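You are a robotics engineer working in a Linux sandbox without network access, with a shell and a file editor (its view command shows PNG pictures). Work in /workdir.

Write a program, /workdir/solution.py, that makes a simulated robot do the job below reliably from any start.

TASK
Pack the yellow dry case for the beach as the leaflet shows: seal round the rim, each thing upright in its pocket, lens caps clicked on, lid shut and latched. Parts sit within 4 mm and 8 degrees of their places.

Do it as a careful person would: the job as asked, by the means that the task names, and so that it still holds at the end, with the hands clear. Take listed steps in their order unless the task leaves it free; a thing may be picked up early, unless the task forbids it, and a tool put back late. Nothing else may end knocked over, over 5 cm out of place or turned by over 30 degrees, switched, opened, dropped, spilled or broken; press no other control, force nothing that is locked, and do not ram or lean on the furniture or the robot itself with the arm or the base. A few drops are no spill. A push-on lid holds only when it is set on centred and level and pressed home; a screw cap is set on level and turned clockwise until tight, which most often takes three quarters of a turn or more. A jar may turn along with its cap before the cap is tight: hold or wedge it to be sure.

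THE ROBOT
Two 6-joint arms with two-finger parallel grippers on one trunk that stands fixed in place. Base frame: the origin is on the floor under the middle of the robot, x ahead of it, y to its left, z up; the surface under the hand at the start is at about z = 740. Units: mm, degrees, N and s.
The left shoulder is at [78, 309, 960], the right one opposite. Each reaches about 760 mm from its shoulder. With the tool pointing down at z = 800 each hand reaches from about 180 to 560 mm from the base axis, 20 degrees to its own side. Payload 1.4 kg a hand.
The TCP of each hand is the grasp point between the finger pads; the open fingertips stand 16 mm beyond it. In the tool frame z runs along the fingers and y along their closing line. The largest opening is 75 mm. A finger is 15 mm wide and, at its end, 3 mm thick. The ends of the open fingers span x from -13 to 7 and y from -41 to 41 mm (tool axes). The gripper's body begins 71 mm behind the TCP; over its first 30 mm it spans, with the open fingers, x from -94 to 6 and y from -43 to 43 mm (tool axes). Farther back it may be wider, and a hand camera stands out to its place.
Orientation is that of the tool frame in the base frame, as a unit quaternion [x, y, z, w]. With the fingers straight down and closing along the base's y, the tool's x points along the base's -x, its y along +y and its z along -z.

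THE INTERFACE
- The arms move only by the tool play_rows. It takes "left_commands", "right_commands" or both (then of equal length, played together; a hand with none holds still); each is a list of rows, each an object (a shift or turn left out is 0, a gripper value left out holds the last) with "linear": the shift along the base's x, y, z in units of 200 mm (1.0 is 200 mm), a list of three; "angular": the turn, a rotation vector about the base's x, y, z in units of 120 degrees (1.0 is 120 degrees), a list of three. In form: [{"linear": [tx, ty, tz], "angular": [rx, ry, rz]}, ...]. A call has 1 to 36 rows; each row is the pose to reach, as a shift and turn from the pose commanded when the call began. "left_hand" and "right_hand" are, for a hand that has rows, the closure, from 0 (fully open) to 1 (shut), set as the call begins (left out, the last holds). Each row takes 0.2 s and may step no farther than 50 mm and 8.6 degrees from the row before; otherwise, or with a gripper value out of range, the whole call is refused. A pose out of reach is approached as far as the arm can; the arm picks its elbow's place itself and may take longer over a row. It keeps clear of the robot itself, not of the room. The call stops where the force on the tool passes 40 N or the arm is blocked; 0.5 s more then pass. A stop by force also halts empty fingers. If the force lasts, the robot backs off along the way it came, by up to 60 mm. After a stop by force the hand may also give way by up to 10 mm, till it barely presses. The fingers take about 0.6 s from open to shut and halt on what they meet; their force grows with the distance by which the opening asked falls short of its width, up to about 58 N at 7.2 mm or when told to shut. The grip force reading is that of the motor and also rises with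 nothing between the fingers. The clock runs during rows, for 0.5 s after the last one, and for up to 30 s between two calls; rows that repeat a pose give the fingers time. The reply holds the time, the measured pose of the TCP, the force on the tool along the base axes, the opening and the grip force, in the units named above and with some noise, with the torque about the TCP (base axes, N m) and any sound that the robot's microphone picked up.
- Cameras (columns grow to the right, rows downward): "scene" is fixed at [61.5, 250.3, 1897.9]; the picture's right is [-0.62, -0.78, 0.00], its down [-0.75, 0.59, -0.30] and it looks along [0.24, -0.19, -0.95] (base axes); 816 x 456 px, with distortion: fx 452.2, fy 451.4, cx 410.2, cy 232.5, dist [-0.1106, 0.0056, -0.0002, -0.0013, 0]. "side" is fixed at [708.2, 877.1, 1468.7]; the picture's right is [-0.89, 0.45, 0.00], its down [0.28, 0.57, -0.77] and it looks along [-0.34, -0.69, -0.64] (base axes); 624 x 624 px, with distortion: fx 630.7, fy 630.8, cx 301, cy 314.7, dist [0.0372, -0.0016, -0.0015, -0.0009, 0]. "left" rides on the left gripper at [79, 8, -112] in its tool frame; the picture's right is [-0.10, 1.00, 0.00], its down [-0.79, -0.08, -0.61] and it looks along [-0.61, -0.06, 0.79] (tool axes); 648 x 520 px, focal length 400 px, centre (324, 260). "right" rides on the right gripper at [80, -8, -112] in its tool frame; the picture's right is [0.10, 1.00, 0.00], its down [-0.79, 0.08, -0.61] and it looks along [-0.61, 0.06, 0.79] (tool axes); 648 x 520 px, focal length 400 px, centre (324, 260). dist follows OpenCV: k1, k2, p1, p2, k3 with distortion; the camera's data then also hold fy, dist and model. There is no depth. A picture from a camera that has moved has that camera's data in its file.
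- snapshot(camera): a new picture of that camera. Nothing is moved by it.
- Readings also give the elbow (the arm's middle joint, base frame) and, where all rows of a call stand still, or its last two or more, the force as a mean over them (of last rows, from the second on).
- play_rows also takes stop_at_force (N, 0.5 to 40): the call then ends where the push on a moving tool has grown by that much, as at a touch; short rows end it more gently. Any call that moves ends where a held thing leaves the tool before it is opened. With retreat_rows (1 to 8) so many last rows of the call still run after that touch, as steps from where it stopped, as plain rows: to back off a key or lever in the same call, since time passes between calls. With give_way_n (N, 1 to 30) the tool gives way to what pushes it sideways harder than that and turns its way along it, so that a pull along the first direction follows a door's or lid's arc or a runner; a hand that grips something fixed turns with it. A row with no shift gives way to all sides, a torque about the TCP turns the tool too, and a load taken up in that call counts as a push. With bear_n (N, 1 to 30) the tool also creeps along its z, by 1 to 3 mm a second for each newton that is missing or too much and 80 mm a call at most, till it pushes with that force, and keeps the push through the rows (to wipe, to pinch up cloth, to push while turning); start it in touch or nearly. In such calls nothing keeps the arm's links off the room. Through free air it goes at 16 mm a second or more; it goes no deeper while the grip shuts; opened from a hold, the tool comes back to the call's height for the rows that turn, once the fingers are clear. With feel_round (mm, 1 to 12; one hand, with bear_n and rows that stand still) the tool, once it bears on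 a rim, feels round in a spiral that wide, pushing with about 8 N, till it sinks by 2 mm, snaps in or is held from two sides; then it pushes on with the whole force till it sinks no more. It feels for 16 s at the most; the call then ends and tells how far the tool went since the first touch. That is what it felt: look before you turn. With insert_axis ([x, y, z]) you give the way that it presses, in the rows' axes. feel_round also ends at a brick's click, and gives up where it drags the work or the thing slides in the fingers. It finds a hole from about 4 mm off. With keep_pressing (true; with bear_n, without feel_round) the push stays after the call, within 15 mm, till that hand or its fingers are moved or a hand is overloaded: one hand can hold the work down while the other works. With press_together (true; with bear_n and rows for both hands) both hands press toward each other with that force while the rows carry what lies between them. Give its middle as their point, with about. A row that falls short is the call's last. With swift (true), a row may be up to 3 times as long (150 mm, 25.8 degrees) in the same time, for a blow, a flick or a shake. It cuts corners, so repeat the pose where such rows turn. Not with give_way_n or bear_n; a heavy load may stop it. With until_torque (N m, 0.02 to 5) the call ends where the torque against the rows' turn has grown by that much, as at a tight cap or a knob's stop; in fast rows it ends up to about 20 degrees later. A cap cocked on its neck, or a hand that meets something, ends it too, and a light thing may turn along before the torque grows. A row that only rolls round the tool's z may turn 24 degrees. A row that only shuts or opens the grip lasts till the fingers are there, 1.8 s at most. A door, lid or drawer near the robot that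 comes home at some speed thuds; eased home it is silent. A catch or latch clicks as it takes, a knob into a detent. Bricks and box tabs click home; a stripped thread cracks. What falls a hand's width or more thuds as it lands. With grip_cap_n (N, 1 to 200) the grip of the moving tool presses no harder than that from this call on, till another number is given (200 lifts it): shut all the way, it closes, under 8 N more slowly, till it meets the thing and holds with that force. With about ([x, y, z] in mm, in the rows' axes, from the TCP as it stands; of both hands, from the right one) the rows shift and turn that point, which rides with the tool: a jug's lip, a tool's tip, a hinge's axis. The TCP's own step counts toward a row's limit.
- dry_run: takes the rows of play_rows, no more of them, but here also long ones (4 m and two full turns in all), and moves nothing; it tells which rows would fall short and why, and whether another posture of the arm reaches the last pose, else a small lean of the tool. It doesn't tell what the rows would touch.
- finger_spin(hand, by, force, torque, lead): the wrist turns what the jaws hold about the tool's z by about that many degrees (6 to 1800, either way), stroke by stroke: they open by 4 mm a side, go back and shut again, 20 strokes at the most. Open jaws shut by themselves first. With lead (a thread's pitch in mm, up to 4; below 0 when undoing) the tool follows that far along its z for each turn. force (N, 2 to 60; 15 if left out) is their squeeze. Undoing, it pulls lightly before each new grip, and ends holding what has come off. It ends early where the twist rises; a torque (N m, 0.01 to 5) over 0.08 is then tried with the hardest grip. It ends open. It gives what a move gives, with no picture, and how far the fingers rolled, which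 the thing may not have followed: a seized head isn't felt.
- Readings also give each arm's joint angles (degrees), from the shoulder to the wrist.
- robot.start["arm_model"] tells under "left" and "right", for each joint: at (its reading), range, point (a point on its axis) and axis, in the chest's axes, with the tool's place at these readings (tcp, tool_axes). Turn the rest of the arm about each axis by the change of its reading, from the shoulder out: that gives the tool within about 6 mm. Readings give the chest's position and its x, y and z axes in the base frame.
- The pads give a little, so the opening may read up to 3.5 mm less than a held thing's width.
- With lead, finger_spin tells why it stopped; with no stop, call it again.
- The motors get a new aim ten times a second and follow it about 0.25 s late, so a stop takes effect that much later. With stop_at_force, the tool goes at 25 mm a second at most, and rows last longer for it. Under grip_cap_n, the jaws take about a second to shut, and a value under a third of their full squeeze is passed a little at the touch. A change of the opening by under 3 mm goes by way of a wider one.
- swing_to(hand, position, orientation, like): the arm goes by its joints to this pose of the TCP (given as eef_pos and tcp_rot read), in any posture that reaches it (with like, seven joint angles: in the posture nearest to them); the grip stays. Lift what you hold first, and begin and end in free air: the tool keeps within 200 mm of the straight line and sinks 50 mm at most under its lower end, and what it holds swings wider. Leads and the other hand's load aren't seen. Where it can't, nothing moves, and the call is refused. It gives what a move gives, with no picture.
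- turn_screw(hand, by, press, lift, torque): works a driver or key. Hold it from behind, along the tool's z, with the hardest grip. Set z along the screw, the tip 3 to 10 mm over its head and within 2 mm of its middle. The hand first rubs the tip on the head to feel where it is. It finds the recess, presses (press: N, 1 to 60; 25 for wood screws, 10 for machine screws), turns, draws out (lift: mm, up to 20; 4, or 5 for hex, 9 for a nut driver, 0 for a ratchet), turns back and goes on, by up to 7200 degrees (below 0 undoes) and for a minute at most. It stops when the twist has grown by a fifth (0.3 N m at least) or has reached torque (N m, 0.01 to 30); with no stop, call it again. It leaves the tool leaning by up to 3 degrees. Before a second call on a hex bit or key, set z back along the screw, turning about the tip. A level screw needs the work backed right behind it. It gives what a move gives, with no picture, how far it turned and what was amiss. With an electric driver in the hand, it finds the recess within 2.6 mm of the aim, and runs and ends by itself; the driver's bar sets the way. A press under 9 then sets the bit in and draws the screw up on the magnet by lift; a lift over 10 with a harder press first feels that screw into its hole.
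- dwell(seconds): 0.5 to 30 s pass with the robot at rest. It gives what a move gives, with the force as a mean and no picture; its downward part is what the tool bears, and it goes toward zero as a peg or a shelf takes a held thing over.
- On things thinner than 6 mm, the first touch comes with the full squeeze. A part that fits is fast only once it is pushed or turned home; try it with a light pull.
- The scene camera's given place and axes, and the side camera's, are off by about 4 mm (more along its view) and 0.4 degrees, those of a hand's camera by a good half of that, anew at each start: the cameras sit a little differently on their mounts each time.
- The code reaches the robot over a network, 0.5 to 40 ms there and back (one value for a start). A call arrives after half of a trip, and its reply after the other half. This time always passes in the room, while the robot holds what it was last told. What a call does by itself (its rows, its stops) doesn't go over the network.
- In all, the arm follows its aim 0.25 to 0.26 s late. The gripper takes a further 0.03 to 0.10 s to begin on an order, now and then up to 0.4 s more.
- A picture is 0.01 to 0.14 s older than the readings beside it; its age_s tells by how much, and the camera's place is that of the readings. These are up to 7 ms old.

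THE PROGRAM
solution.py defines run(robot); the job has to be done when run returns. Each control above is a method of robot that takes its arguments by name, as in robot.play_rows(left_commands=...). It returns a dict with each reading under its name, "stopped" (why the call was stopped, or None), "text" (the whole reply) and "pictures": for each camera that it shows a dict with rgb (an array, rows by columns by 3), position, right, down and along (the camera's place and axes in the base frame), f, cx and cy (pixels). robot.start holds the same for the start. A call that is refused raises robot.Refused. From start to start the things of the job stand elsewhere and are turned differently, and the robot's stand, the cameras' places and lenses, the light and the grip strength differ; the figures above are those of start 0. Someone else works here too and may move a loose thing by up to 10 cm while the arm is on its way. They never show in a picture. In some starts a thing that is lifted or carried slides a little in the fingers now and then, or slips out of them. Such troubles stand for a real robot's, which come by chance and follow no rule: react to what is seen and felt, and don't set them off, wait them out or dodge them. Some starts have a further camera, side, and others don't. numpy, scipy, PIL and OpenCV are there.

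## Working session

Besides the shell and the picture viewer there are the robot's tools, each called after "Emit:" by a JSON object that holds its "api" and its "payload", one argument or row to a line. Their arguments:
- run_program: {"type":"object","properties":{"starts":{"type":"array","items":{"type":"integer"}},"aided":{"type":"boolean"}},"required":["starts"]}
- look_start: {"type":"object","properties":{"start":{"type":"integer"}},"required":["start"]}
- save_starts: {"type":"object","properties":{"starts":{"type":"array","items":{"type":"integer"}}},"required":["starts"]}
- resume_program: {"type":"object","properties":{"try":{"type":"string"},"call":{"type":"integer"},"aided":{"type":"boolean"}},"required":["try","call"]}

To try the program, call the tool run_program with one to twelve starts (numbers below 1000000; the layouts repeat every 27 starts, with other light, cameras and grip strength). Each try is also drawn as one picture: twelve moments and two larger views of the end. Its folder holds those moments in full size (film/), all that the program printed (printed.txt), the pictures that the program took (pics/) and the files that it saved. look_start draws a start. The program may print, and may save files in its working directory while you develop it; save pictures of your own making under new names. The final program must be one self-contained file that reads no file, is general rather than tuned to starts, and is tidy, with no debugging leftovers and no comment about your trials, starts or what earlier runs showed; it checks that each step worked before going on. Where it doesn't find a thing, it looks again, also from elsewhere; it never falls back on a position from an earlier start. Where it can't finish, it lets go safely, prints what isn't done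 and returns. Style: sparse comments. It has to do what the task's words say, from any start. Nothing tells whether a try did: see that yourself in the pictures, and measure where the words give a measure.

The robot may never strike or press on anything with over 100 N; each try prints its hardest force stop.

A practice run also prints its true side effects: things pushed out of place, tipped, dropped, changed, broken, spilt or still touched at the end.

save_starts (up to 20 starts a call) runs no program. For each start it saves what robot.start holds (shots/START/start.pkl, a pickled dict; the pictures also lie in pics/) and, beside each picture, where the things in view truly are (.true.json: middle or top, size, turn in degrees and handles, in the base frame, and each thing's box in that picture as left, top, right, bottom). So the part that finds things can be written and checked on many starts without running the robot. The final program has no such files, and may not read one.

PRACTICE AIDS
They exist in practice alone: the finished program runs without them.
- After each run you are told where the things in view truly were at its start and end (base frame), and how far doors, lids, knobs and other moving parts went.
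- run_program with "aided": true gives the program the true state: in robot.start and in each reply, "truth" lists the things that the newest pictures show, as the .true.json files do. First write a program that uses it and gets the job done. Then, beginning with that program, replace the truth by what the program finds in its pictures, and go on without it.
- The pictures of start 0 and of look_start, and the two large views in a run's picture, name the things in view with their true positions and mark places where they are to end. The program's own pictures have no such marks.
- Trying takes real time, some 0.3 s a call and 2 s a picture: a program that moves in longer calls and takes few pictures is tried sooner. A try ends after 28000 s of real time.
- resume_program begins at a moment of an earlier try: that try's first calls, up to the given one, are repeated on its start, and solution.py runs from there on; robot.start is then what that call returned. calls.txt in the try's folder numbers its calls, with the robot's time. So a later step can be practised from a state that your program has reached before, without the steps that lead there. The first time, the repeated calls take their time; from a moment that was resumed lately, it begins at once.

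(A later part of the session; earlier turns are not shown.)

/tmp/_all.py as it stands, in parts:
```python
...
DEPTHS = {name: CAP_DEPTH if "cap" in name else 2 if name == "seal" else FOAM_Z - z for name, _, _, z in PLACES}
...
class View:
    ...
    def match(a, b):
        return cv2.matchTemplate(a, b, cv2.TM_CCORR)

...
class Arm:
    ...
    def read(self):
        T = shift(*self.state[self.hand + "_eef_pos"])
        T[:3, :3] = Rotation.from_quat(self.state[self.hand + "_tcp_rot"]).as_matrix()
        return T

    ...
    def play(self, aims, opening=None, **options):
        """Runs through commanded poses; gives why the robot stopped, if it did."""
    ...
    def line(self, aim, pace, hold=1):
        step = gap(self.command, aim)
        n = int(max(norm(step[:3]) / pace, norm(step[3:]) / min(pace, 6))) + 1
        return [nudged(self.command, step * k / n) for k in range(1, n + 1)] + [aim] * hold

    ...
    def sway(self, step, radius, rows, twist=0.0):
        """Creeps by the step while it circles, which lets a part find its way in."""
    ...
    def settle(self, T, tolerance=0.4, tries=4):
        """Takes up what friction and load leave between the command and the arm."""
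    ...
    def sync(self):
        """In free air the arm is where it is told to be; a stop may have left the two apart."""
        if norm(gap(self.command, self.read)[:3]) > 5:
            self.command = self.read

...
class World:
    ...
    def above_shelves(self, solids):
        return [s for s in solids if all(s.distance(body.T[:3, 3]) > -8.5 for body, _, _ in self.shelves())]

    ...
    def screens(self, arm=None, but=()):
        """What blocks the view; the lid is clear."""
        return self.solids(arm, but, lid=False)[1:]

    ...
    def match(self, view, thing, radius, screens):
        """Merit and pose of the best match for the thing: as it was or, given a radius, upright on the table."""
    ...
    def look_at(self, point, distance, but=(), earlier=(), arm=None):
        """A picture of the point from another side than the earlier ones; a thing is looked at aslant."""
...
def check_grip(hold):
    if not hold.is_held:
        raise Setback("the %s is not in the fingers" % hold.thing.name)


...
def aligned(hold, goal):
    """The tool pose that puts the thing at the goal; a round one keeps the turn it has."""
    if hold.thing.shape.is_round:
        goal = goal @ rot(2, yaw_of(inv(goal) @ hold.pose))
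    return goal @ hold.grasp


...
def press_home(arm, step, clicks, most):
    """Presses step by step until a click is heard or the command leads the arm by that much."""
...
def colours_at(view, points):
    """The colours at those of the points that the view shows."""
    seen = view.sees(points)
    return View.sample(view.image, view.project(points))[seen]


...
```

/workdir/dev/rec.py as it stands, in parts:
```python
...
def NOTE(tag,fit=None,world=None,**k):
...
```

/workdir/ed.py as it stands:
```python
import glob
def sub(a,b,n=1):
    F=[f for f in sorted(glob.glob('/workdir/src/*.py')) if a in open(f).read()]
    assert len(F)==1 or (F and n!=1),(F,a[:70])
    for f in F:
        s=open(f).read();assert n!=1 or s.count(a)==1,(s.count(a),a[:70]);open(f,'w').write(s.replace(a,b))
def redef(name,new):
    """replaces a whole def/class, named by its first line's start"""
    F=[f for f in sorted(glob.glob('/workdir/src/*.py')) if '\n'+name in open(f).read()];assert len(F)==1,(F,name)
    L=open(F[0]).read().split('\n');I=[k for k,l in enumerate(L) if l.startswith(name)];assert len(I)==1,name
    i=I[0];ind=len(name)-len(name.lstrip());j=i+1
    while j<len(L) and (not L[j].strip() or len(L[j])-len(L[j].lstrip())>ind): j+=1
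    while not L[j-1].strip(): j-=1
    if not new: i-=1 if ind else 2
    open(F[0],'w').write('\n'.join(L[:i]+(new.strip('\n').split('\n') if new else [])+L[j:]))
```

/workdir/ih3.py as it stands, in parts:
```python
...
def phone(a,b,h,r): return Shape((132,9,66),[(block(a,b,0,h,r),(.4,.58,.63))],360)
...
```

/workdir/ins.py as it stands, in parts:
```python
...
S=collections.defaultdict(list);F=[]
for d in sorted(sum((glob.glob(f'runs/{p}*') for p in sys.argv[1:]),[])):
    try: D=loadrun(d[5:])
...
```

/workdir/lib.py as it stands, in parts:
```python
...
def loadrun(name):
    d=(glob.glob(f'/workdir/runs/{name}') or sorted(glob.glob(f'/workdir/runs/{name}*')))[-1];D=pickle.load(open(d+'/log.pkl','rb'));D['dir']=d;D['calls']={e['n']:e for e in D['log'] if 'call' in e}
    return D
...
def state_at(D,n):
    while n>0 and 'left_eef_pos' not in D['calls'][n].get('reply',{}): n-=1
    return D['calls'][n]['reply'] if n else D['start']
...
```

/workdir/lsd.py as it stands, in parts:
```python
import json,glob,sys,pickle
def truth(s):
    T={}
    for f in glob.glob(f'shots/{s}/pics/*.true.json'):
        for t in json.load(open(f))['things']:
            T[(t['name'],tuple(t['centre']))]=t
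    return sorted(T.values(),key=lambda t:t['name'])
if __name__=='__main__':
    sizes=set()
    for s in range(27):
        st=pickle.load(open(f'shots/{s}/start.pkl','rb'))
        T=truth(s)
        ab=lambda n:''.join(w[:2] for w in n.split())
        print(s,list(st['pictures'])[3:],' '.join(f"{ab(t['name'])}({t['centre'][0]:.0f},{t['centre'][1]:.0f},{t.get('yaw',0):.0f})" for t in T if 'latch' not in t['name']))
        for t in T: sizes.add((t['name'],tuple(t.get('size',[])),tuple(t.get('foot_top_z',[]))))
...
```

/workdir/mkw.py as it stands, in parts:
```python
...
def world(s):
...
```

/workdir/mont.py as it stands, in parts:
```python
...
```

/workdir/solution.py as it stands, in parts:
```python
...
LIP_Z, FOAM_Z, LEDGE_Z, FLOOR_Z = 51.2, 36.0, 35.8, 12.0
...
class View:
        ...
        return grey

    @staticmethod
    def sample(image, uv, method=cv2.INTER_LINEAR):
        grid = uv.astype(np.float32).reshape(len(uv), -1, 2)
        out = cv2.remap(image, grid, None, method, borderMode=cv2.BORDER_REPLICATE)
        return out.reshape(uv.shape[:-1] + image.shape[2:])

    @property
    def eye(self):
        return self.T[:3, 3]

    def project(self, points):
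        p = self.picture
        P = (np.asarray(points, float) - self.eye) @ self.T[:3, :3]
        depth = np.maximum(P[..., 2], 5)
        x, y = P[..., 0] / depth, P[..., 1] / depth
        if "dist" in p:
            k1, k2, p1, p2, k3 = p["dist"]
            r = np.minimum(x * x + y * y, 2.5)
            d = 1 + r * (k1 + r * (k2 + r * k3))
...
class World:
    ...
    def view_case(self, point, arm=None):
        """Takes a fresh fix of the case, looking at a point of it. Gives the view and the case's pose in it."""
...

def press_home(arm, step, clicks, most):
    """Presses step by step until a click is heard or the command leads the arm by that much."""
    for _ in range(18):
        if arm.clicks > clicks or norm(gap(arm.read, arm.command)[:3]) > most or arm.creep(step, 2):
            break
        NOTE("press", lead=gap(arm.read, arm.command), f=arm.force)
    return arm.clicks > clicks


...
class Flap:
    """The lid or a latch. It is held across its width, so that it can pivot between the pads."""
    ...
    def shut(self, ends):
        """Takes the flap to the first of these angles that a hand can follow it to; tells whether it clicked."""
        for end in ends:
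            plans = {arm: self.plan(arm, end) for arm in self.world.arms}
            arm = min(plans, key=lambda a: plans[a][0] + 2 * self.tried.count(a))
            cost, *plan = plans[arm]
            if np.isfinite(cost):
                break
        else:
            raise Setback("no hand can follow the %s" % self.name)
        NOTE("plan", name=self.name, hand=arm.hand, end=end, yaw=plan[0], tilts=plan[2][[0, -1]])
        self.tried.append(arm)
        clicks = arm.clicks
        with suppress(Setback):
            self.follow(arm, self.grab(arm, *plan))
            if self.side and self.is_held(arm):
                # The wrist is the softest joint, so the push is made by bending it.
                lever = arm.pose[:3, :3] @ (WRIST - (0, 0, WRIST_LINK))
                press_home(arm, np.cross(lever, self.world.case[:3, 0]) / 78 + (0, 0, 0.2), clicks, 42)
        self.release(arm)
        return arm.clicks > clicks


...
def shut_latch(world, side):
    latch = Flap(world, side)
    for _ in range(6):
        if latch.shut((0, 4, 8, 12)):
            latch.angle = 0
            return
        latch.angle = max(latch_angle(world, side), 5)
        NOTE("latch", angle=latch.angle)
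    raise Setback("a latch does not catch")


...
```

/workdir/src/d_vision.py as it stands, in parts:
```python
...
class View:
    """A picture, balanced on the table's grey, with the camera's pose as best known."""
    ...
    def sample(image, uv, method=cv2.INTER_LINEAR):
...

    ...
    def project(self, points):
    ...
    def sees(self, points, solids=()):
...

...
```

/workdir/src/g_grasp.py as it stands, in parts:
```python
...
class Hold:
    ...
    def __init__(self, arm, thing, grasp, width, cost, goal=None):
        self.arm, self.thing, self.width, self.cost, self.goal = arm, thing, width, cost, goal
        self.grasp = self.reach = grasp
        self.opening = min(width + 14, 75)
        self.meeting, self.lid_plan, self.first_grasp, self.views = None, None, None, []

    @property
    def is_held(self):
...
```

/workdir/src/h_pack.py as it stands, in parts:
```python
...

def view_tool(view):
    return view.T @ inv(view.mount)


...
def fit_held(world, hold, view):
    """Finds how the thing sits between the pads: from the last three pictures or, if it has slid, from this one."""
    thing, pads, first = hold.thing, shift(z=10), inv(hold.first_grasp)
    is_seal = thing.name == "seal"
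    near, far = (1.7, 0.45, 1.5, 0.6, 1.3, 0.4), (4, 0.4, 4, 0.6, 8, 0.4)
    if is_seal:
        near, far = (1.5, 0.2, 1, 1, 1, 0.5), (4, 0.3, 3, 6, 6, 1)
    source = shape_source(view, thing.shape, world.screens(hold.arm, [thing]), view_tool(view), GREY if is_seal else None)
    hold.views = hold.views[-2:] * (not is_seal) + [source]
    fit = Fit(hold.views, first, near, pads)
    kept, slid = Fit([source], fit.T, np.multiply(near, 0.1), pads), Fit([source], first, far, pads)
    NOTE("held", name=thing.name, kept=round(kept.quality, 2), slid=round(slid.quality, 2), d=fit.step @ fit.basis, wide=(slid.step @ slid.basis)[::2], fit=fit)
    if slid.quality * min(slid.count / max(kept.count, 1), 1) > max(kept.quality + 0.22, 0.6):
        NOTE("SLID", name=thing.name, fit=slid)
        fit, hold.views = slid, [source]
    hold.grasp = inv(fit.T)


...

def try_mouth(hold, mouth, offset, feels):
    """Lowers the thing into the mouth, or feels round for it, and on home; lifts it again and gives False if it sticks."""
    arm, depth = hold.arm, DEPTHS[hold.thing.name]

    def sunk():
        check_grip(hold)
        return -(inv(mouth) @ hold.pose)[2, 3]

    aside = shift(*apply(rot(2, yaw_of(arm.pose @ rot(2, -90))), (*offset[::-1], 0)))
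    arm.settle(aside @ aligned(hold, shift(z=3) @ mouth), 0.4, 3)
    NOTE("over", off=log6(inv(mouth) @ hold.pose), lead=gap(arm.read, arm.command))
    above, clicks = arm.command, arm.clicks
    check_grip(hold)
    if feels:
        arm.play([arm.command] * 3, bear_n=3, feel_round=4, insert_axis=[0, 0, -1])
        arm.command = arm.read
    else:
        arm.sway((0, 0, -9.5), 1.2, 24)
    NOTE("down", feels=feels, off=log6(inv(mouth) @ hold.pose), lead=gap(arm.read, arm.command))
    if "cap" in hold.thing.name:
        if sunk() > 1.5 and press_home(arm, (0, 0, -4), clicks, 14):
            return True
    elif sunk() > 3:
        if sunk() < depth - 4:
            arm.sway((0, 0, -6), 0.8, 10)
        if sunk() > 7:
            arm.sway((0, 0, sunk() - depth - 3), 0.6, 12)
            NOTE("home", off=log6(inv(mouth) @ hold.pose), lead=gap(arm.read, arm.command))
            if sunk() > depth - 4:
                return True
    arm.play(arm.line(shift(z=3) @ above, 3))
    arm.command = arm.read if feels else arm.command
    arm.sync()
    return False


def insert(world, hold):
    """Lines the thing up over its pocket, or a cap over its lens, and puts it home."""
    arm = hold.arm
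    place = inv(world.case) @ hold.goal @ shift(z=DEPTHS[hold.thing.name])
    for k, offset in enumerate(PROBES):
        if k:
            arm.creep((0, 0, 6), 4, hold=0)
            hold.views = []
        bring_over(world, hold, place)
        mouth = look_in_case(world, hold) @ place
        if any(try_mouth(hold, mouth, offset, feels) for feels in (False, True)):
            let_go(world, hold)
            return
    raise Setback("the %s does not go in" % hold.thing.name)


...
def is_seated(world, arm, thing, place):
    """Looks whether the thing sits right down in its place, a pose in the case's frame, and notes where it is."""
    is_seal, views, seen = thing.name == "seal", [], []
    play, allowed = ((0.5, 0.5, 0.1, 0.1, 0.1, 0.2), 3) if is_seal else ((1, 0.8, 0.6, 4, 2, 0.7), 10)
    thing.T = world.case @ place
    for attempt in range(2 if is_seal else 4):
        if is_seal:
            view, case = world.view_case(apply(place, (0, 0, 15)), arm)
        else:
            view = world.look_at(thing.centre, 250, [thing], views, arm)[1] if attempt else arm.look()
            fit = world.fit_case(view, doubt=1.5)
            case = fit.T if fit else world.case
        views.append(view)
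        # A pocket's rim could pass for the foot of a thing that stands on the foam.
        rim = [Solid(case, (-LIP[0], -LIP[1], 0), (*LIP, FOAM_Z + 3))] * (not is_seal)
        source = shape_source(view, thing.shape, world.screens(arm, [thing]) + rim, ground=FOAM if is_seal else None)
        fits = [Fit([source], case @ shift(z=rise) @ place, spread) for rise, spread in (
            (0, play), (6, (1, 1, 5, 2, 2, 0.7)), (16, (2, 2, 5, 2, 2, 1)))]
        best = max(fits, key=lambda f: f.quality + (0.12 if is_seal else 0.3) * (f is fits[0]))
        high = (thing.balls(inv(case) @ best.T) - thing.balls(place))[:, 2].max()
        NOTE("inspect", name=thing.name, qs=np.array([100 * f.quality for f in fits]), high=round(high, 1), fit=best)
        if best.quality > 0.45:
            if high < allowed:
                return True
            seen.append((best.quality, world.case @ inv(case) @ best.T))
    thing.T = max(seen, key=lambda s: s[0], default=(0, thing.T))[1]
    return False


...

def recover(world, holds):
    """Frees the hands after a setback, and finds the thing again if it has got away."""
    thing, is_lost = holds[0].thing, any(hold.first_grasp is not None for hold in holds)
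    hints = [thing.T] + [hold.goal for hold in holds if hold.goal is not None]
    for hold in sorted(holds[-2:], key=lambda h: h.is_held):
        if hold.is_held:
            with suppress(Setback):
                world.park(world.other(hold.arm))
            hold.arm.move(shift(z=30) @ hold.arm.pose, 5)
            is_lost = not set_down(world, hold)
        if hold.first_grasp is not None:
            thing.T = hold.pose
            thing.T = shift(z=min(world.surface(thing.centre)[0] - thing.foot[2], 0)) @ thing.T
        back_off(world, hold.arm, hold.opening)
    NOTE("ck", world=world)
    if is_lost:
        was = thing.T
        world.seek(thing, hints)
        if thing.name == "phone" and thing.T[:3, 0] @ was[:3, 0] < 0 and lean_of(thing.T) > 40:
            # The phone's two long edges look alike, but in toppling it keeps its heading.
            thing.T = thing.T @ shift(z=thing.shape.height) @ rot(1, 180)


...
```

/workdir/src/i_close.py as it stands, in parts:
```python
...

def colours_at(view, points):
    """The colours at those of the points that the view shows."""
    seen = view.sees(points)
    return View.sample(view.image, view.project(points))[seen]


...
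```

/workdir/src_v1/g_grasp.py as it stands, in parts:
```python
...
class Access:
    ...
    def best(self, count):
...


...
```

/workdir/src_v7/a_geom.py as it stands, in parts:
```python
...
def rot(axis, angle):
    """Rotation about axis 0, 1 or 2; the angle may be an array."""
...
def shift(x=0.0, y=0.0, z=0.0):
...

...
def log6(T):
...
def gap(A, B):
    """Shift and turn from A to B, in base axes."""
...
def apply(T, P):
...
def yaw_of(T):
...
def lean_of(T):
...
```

```bash
cd /workdir && cat > /tmp/a.py <<'E'
import glob,re,numpy as np,collections
G=collections.OrderedDict()
for d in sorted(glob.glob('runs/03*')+glob.glob('runs/02[789]*')):
    try: L=open(d+'/o.txt').read().split('\n')
    except Exception: continue
    p=0
    for l in L:
        if ' gripped ' in l: p=l.split()[0]
        m=re.match(r'(\d+) held name=(.*) kept=(\S+) slid=(\S+) d=\[(.*)\] wide=\[(.*)\]',l)
        if m and m[2]!='seal':
            w=np.array(m[6].split(),float);G.setdefault((d[5:],p,m[2]),[]).append((float(m[4])-float(m[3]),float(m[4]),w))
for k,v in G.items():
    if any(np.linalg.norm(w[:2])>7 and g>.05 for g,s,w in v): print(*k,' | '.join(f'{g:.2f} {s:.2f} {w.round().astype(int)}'.replace('  ',' ') for g,s,w in v[:3]),len(v))
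E
python3 - < /tmp/a.py | head -30
```

```text
027_start1 296 battery 0.01 0.37 [-5 4 -3] | 0.22 0.79 [-7 11 -6] | 0.14 0.75 [ -3  8 -11] 9
027_start22 305 battery -0.01 0.73 [ 2 -7 0] | 0.05 0.89 [ 3 -8 -1] | 0.10 0.86 [ 2 -5 4] 3
027_start23 294 battery 0.00 0.90 [ 0 -6 -2] | 0.00 0.81 [ 0 -6 -2] | 0.14 0.93 [ 1 -8 -1] 3
027_start25 200 power bank 0.10 0.93 [-3 6 0] | 0.03 0.90 [-3 6 0] | 0.03 0.90 [-3 6 0] 3
027_start3 323 battery 0.01 0.85 [ 2 -7 3] | 0.07 0.84 [ 3 -10  0] | 0.08 0.80 [ 3 -13 -3] 3
027_start5 217 power bank 0.11 0.91 [-2 12 3] | 0.00 0.86 [-3 8 0] | 0.00 0.88 [-3 8 0] 3
027_start9 348 battery 0.06 0.90 [ 0 -5 -2] | 0.04 0.86 [-1 -5 0] | 0.09 0.94 [ 1 -8 -3] 3
027_start9 375 battery 0.14 0.90 [-4 10 -2] | 0.08 0.86 [-3 7 -4] | 0.02 0.95 [-3 8 0] 5
028_start17 334 battery 0.05 0.76 [ 3 -11 -12] | 0.05 0.80 [ 6 -9 0] | -0.08 0.78 [ 6 -9 0] 3
028_start21 254 phone 0.03 0.84 [-2 3 2] | 0.06 0.92 [-5 5 3] | 0.01 0.97 [-4 4 3] 3
028_start5 720 canister 0.02 0.76 [ 0 -4 3] | 0.06 0.94 [ 3 -7 1] 2
031_start49 235 phone 0.01 0.97 [-1 2 3] | 0.43 0.98 [6 9 7] | 0.15 0.94 [5 9 6] 5
035_start127 194 power bank 0.01 0.95 [ 4 -2 1] | 0.09 0.97 [ 5 -5 0] | 0.01 0.97 [ 5 -5 0] 3
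035_start66 253 battery 0.10 0.71 [ -7  2 -26] | 0.14 0.88 [ 0 13 -3] | 0.14 0.84 [ 1 12 -3] 15
```

```bash
cd /workdir && cp -r src src_v8 && cat > /tmp/e.py <<'E'
from ed import *
sub('''    if slid.quality * min(slid.count / max(kept.count, 1), 1) > max(kept.quality + 0.22, 0.6):
        NOTE("SLID", name=thing.name, fit=slid)
        fit, hold.views = slid, [source]
''','''    is_likely = slid.quality > 0.72 and (hold.was_pushed or gap(first, slid.T)[2] > 5.5)
    if slid.count > 0.7 * kept.count and slid.quality > max(kept.quality + (0.08 if is_likely else 0.25), 0.6):
        NOTE("SLID", name=thing.name, counts=(slid.count, kept.count), fit=slid)
        fit, hold.views, hold.first_grasp = slid, [source], inv(slid.T)
''')
sub('''        self.meeting, self.lid_plan, self.first_grasp, self.views = None, None, None, []
''','''        self.meeting, self.lid_plan, self.first_grasp, self.views = None, None, None, []
        self.drift, self.was_pushed = np.zeros(2), False
''')
redef('def try_mouth','''
def try_mouth(hold, mouth, offset, feels):
    """Lowers the thing into the mouth, or feels round for it; lifts it again and gives False if it sticks."""
    arm, depth = hold.arm, DEPTHS[hold.thing.name]

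    def sunk():
        check_grip(hold)
        return -(inv(mouth) @ hold.pose)[2, 3]

    aside = apply(rot(2, yaw_of(arm.pose @ rot(2, -90))), (*offset[::-1], 0))[:2] - hold.drift
    arm.settle(shift(*aside, 3) @ aligned(hold, mouth), 0.4, 3)
    NOTE("over", off=log6(inv(mouth) @ hold.pose), lead=gap(arm.read, arm.command))
    above, clicks, hold.was_pushed = arm.command, arm.clicks, True
    check_grip(hold)
    if feels:
        arm.play([arm.command] * 3, bear_n=3, feel_round=4, insert_axis=[0, 0, -1])
        arm.command = arm.read
    else:
        arm.sway((0, 0, -9.5), 1.2, 24)
        # Friction in the joints draws the hand aside as it sinks, and by much the same each time.
        hold.drift = np.clip(0.7 * (gap(mouth, hold.pose)[:2] - aside), -3, 3)
    NOTE("down", feels=feels, off=log6(inv(mouth) @ hold.pose), lead=gap(arm.read, arm.command))
    if "cap" in hold.thing.name:
        if sunk() > 1.5 and press_home(arm, (0, 0, -4), clicks, 14):
            return True
    elif sunk() > 3:
        if feels:
            arm.settle(shift(*np.clip(gap(mouth, hold.pose)[:2], -2.5, 2.5), -sunk()) @ aligned(hold, mouth), 1, 1)
        if sunk() < depth - 4:
            arm.sway((0, 0, -6), 0.8, 10)
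        if sunk() > 7:
            arm.sway((0, 0, sunk() - depth - 3), 0.6, 12)
            NOTE("home", off=log6(inv(mouth) @ hold.pose), lead=gap(arm.read, arm.command))
            if sunk() > depth - 4:
                return True
    arm.play(arm.line(shift(z=3) @ above, 3))
    arm.command = arm.read if feels else arm.command
    arm.sync()
    return False
''')
sub('for feels in (False, True))','for feels in (False, False, True))')
sub('''    is_seal, views, seen = thing.name == "seal", [], []''','''    is_seal, views, seen, votes = thing.name == "seal", [], [], 0''')
sub('else ((1, 0.8, 0.6, 4, 2, 0.7), 10)','else ((1, 0.8, 0.6, 4, 2, 0.7), 5)')
sub('''            if high < allowed:
                return True
            seen.append((best.quality, world.case @ inv(case) @ best.T))
''','''            votes += int(high < allowed) - int(high > 10)
            if votes > 0:
                return True
            seen.append((best.quality, world.case @ inv(case) @ best.T))
''')
sub('''        if thing.name == "phone" and thing.T[:3, 0] @ was[:3, 0] < 0 and lean_of(thing.T) > 40:
            # The phone's two long edges look alike, but in toppling it keeps its heading.
            thing.T = thing.T @ shift(z=thing.shape.height) @ rot(1, 180)
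''','''        if thing.name == "phone" and lean_of(thing.T) > 40:
            orient_phone(world, thing, was)
''')
sub('''def recover(world, holds):''','''def orient_phone(world, phone, was):
    """Its long edges look alike; they are told by the face that is up and by its heading, which toppling keeps."""
    arm, view = world.look_at(phone.centre, 250, [phone])
    face = apply(phone.T, np.array(list(itertools.product(range(-45, 46, 5), [0], range(18, 49, 5)))))
    colours = colours_at(view, face, world.above_shelves(world.screens(arm, [phone])))
    NOTE("face", colour=100 * np.median(colours, 0), count=len(colours), up=phone.T[2, :3])
    if len(colours) and (np.mean(colours[:, 1] > 1.2 * colours[:, 0]) > 0.5) != (phone.T[2, 1] > 0):
        phone.T = phone.T @ rot(2, 180)
    if phone.T[:3, 0] @ was[:3, 0] < 0:
        phone.T = phone.T @ shift(z=phone.shape.height) @ rot(1, 180)


def recover(world, holds):''')
redef('def colours_at','')
sub('''def view_tool(view):''','''def colours_at(view, points, screens=()):
    """The colours at those of the points that the view shows."""
    return View.sample(view.image, view.project(points))[view.sees(points, screens)]


def view_tool(view):''')
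E
python3 - < /tmp/e.py; grep -n "def sees" -A12 src/d_vision.py; grep -n "def gap" -A6 src/a_geom.py; for s in 128 150; do awk '/plan name=lid/{f=1} f' runs/035_start$s/o.txt | grep -v "TEXT head pan[^|]*$" | grep -v swing | cut -c1-130 | head -70; done
```

```text
100:    def sees(self, points, solids=()):
101-        uv = self.project(points)
102-        seen = ((uv > 4) & (uv < self.size - 5)).all(1)
103-        back = inv(self.T)
104-        bodies = [planes @ back for planes in self.fingers] + [solid_planes(s) for s in solids]
105-        seen[seen] = ~hidden(points[seen], self.eye, bodies)
106-        return seen
107-
108-    def slope(self, blur):
109-        if blur not in self.slopes:
110-            soft = cv2.GaussianBlur(self.tones, (0, 0), blur)
111-            self.slopes[blur] = [cv2.Sobel(soft, -1, *order, scale=0.31 * blur) for order in ((1, 0), (0, 1))]
112-        return self.slopes[blur]
64:def gap(A, B):
65-    """Shift and turn from A to B, in base axes."""
66-    return np.r_[B[:3, 3] - A[:3, 3], log6(B @ inv(A))[3:]]
67-
68-
69-def nudged(T, v):
70-    N = exp6(v) @ T
466 plan name=lid hand=left end=6 yaw=90 tilts=[45. 30.]
470 handle d=[-1. -0.5 0.2 0.1 0.3 0.1] q=0.50/324
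484 TEXT heard: thud
488 case d=[-0.4 -1.8 3.4 -0.3 0. -0.1] q=0.67/147
488 plan name=latch hand=left end=0 yaw=90 tilts=[12.5 27.5]
501 press lead=[12.1 -0.4 4.3 0.5 -3.7 0.1] f=[-3.6 1.4 -6.8]
502 press lead=[12.8 -1.1 4.2 0.4 -3.9 0.2] f=[-3.5 -0.2 -8.6]
503 press lead=[13.6 -1. 5. 0.2 -4. 0.4] f=[-2.9 0.3 -9.1]
504 press lead=[14.7 -1.4 4.7 0.2 -4.1 0.5] f=[-2.7 0.9 -7.9]
505 press lead=[13.9 -1.9 4.9 0.1 -4. 0.6] f=[-3.1 -0.4 -7.7]
506 press lead=[14.6 -2. 5.1 0.1 -4.1 0.7] f=[-5.6 2.4 -6.4]
507 press lead=[16.1 -3.4 4.8 -0.1 -4.4 1. ] f=[-5.6 2.4 -6.9]
508 press lead=[17.4 -4.2 4.8 -0.4 -5. 1. ] f=[-8.1 3.5 -3.3]
509 press lead=[19. -5.3 4.9 -0.5 -5.2 1.2] f=[-8.9 2.9 -2.5]
510 press lead=[20. -6.7 5.5 -0.9 -5.3 1.4] f=[-11.7 5.2 -1.8]
511 press lead=[21.3 -7.9 5.5 -1.1 -5.7 1.6] f=[-10.1 4.8 -1.8]
512 press lead=[22.8 -8.7 5.2 -1.4 -6.2 1.7] f=[-10.7 5.2 -1. ]
513 press lead=[24.8 -9.6 5.7 -1.5 -6.4 1.8] f=[-11.4 6.6 -0.7]
514 press lead=[25.7 -10.5 6.5 -1.8 -6.6 2. ] f=[-10.6 5.1 -1.5]
515 press lead=[26.3 -11.6 6.4 -2.1 -7.1 2. ] f=[-11. 4.7 -2.5]
516 press lead=[27.8 -12.3 7.1 -2.2 -7.2 2.2] f=[-10.7 5. -2.4]
517 press lead=[28.2 -12.7 7.3 -2.4 -7.5 2.3] f=[-11. 5.7 -2.5]
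518 press lead=[29.7 -12.9 7. -2.5 -7.7 2.4] f=[-8.6 6. -3.1]
520 TEXT heard: click
521 plan name=latch hand=left end=0 yaw=90 tilts=[12.5 27.5]
533 case d=[-6.5 14.3 -2.5 -0.1 -0.2 -5. ] q=0.74/78
533 case moved r=[-6.5 14.3 -2.5 -0.1 -0.2 -5. ]
533 latch angle=65
533 plan name=latch hand=right end=0 yaw=90 tilts=[12.5 27.5]
546 press lead=[13.6 -0.2 4.4 -0.8 -3.6 0.4] f=[-3.3 -1.5 -5.3]
547 press lead=[13.4 0.9 3.8 -0.3 -3.3 0.1] f=[-1.8 -2.9 -6.7]
548 press lead=[13.2 1.4 4.8 -0.1 -3.3 0. ] f=[-3. -1.6 -5.7]
549 press lead=[12.2 1.5 4.9 -0.2 -3.2 -0.2] f=[-2.1 0.4 -5.8]
550 press lead=[12.8 1.6 5.1 -0.1 -3.2 -0.1] f=[-3.5 -3. -7.4]
551 TEXT heard: click
551 press lead=[13.7 2.3 4.6 0.2 -3.5 -0.3] f=[-4.2 -2.9 -6.4]
556 cpu 78
416 plan name=lid hand=right end=6 yaw=90 tilts=[52.5 30. ]
420 handle d=[-0.1 -0.2 -0.3 0.2 -0.2 0.1] q=0.71/307
434 TEXT heard: thud
438 case d=[2.1 -1.6 3.6 -0.1 -0.5 0. ] q=0.76/188
438 plan name=latch hand=left end=0 yaw=90 tilts=[12.5 27.5]
449 press lead=[10.2 -0.9 3.5 0.3 -2.8 -0.1] f=[-3. 2.2 -3.9]
450 press lead=[8.2 -0.9 3.2 0.3 -2.5 -0.1] f=[-2.9 1.6 -2.7]
451 press lead=[8.2 -0.7 3.6 0.2 -2.4 -0.2] f=[-3.4 2. -6.4]
452 TEXT heard: click
452 press lead=[10.3 -1. 4.2 0.3 -2.7 -0.1] f=[-2.4 0. -8.4]
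455 plan name=latch hand=left end=0 yaw=90 tilts=[12.5 27.5]
465 press lead=[11.1 -1.2 3.6 0.2 -3.5 0.1] f=[-4.6 3.6 -2.4]
466 press lead=[10. -0.9 3.6 0.2 -3.3 0.2] f=[-3.9 2.9 -2.7]
467 press lead=[9.7 -0.8 3.9 0.2 -3.1 0.2] f=[-4. 5.9 -3.5]
468 press lead=[10.7 -1.2 4.4 0. -3.2 0.3] f=[-5.9 4. -3.6]
469 press lead=[12.9 -1.5 4.7 0. -3.4 0.3] f=[-4.3 -5.1 -4.5]
470 press lead=[14.9 -1.5 5.1 0.1 -3.7 0.2] f=[-8.4 2.3 -4.9]
471 press lead=[16.5 -1.1 4.8 0.2 -4.2 0.2] f=[-9.1 1.4 -2.4]
472 press lead=[18.3 -0.4 4.8 0.4 -4.5 -0. ] f=[-9.6 -0.2 -1.6]
473 press lead=[19.6 0.5 5.3 0.6 -4.9 -0.1] f=[-11.3 0.5 -2.9]
474 press lead=[19.5 1.3 6. 1.1 -5.1 -0.1] f=[-10. -0.4 -3.4]
475 press lead=[21.2 2. 5.8 1.1 -5.5 -0.1] f=[-11. -0.7 -3.3]
476 press lead=[20.2 1.8 6.6 1.3 -5.6 -0. ] f=[-9.8 1.3 -2.9]
477 press lead=[21.8 2. 6.4 1.3 -5.7 -0.2] f=[-10.2 0.9 -3.4]
478 press lead=[21.7 2.9 6.6 1.5 -5.8 -0.2] f=[-9. -3.9 -4.1]
479 press lead=[21.5 2.6 6.7 1.6 -5.8 -0.2] f=[-8.7 -2.5 -3.6]
480 press lead=[22.9 3.1 6.3 1.6 -6.1 -0.3] f=[-10.5 -0.4 -3.8]
481 press lead=[23.2 3.4 6.3 1.7 -6.2 -0.4] f=[-11.1 -0.2 -3.7]
482 press lead=[22.2 3.7 5.8 1.8 -6.1 -0.4] f=[-9.8 -1.7 -2.8]
484 TEXT heard: click
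487 cpu 68
```

```bash
cd /workdir && export OMP_NUM_THREADS=1 && cat > lt.py <<'E'
from lib import *
np.set_printoptions(precision=0)
for d in sorted(sum((glob.glob(f'runs/{p}*') for p in sys.argv[1:]),[])):
    try: D=loadrun(d[5:])
    except Exception: continue
    L=D['log'];P=[i for i,e in enumerate(L) if e.get('tag')=='plan' and e['name']=='latch'];out=[]
    for a,b in zip(P,P[1:]+[len(L)]):
        h=L[a]['hand'];pr=[e for e in L[a:b] if e.get('tag')=='press'];ck=[e['n'] for e in L[a:b] if 'click' in str(e.get('reply',{}).get('heard'))]
        tv=norm(np.subtract(state_at(D,pr[-1]['n'])[h+'_eef_pos'],state_at(D,pr[0]['n']-1)[h+'_eef_pos'])) if pr else 0
        out.append(f"{h[0]}{L[a]['yaw']}/{L[a]['tilts'][1]:.0f} n{len(pr)} tv{tv:.0f} ld{norm(pr[-1]['lead'][:3]) if pr else 0:.0f} "+('NONE' if not ck else 'early' if not pr or ck[0]<pr[0]['n'] else 'RELEASE' if ck[0]>pr[-1]['n'] else 'ok'))
    if out: print(d[5:],' | '.join(out))
E
python3 - 031 032 033 034 035 < lt.py | head -40
```

```text
031_start29 l90/35 n6 tv17 ld17 ok | l90/35 n3 tv8 ld10 ok
031_start31 l90/35 n0 tv0 ld0 NONE | l90/35 n7 tv27 ld19 ok | l90/35 n6 tv22 ld18 ok
031_start33 l90/35 n6 tv20 ld18 ok | l90/32 n5 tv21 ld15 ok
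031_start34 l90/35 n0 tv0 ld0 NONE | l90/35 n0 tv0 ld0 NONE | l90/35 n9 tv28 ld24 RELEASE | r-90/-28 n2 tv5 ld9 ok
031_start35 l90/32 n5 tv20 ld13 ok | l90/32 n4 tv13 ld12 ok
031_start37 l90/35 n6 tv21 ld16 ok | l90/35 n6 tv21 ld16 ok
031_start38 l-90/8 n3 tv9 ld7 ok | r90/35 n5 tv16 ld13 ok
031_start49 l90/32 n4 tv20 ld12 ok | r-90/-12 n3 tv17 ld6 ok
031_start5 r-90/-28 n0 tv0 ld0 NONE
031_start59 r-90/-28 n0 tv0 ld0 NONE
035_start127 l90/35 n3 tv10 ld10 ok | l-90/-18 n2 tv8 ld9 ok
035_start128 l90/28 n18 tv42 ld33 RELEASE | l90/28 n0 tv0 ld0 NONE | r90/28 n6 tv18 ld15 ok
035_start133 l90/35 n9 tv24 ld24 ok | l90/35 n7 tv22 ld21 ok
035_start150 l90/28 n4 tv12 ld11 ok | l90/28 n18 tv46 ld23 RELEASE
035_start30 l-90/-12 n2 tv8 ld9 ok | l-90/-20 n2 tv7 ld8 ok
035_start36 l90/35 n7 tv23 ld20 ok | l90/35 n6 tv18 ld17 ok
035_start39 l90/35 n10 tv26 ld29 ok | l90/35 n7 tv24 ld20 ok
035_start46 l90/35 n9 tv24 ld19 ok | l-90/-15 n4 tv13 ld14 ok
035_start57 l-90/-12 n2 tv11 ld8 ok | l-90/-22 n3 tv10 ld10 ok
035_start59 r-90/-25 n0 tv0 ld0 NONE
035_start66 l90/35 n7 tv24 ld19 ok | l90/35 n2 tv5 ld7 ok
035_start70 l90/35 n9 tv28 ld26 ok | l90/35 n8 tv24 ld23 ok
```

```bash
cd /workdir && cat > /tmp/e.py <<'E'
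from ed import *
sub('''def press_home(arm, step, clicks, most):
    """Presses step by step until a click is heard or the command leads the arm by that much."""
    for _ in range(18):''','''def press_home(arm, step, clicks, most, count=11):
    """Presses step by step until a click is heard or the command leads the arm by that much."""
    for _ in range(count):''')
sub('''lead=gap(arm.read, arm.command), f=arm.force)''','''lead=gap(arm.read, arm.command))''')
sub('''    @property
    def force(self):
        return np.array(self.state[self.hand + "_wrist_force"])

''','')
sub('''+ (0, 0, 0.2), clicks, 42)''','''+ (0, 0, 0.2), clicks, 42, 9 + 2 * len(self.tried))''')
sub('''    latch = Flap(world, side)
    for _ in range(6):''','''    latch = Flap(world, side)
    with suppress(Setback):
        world.view_case((side * 55, -80, LIP_Z))
    for _ in range(6):''')
E
python3 - < /tmp/e.py; grep -n "\.force" src/*.py dev/rec.py; cat src/*.py dev/rec.py > solution.py; python3 -c "import ast;ast.parse(open('solution.py').read())"
```

```text
(no output)
```

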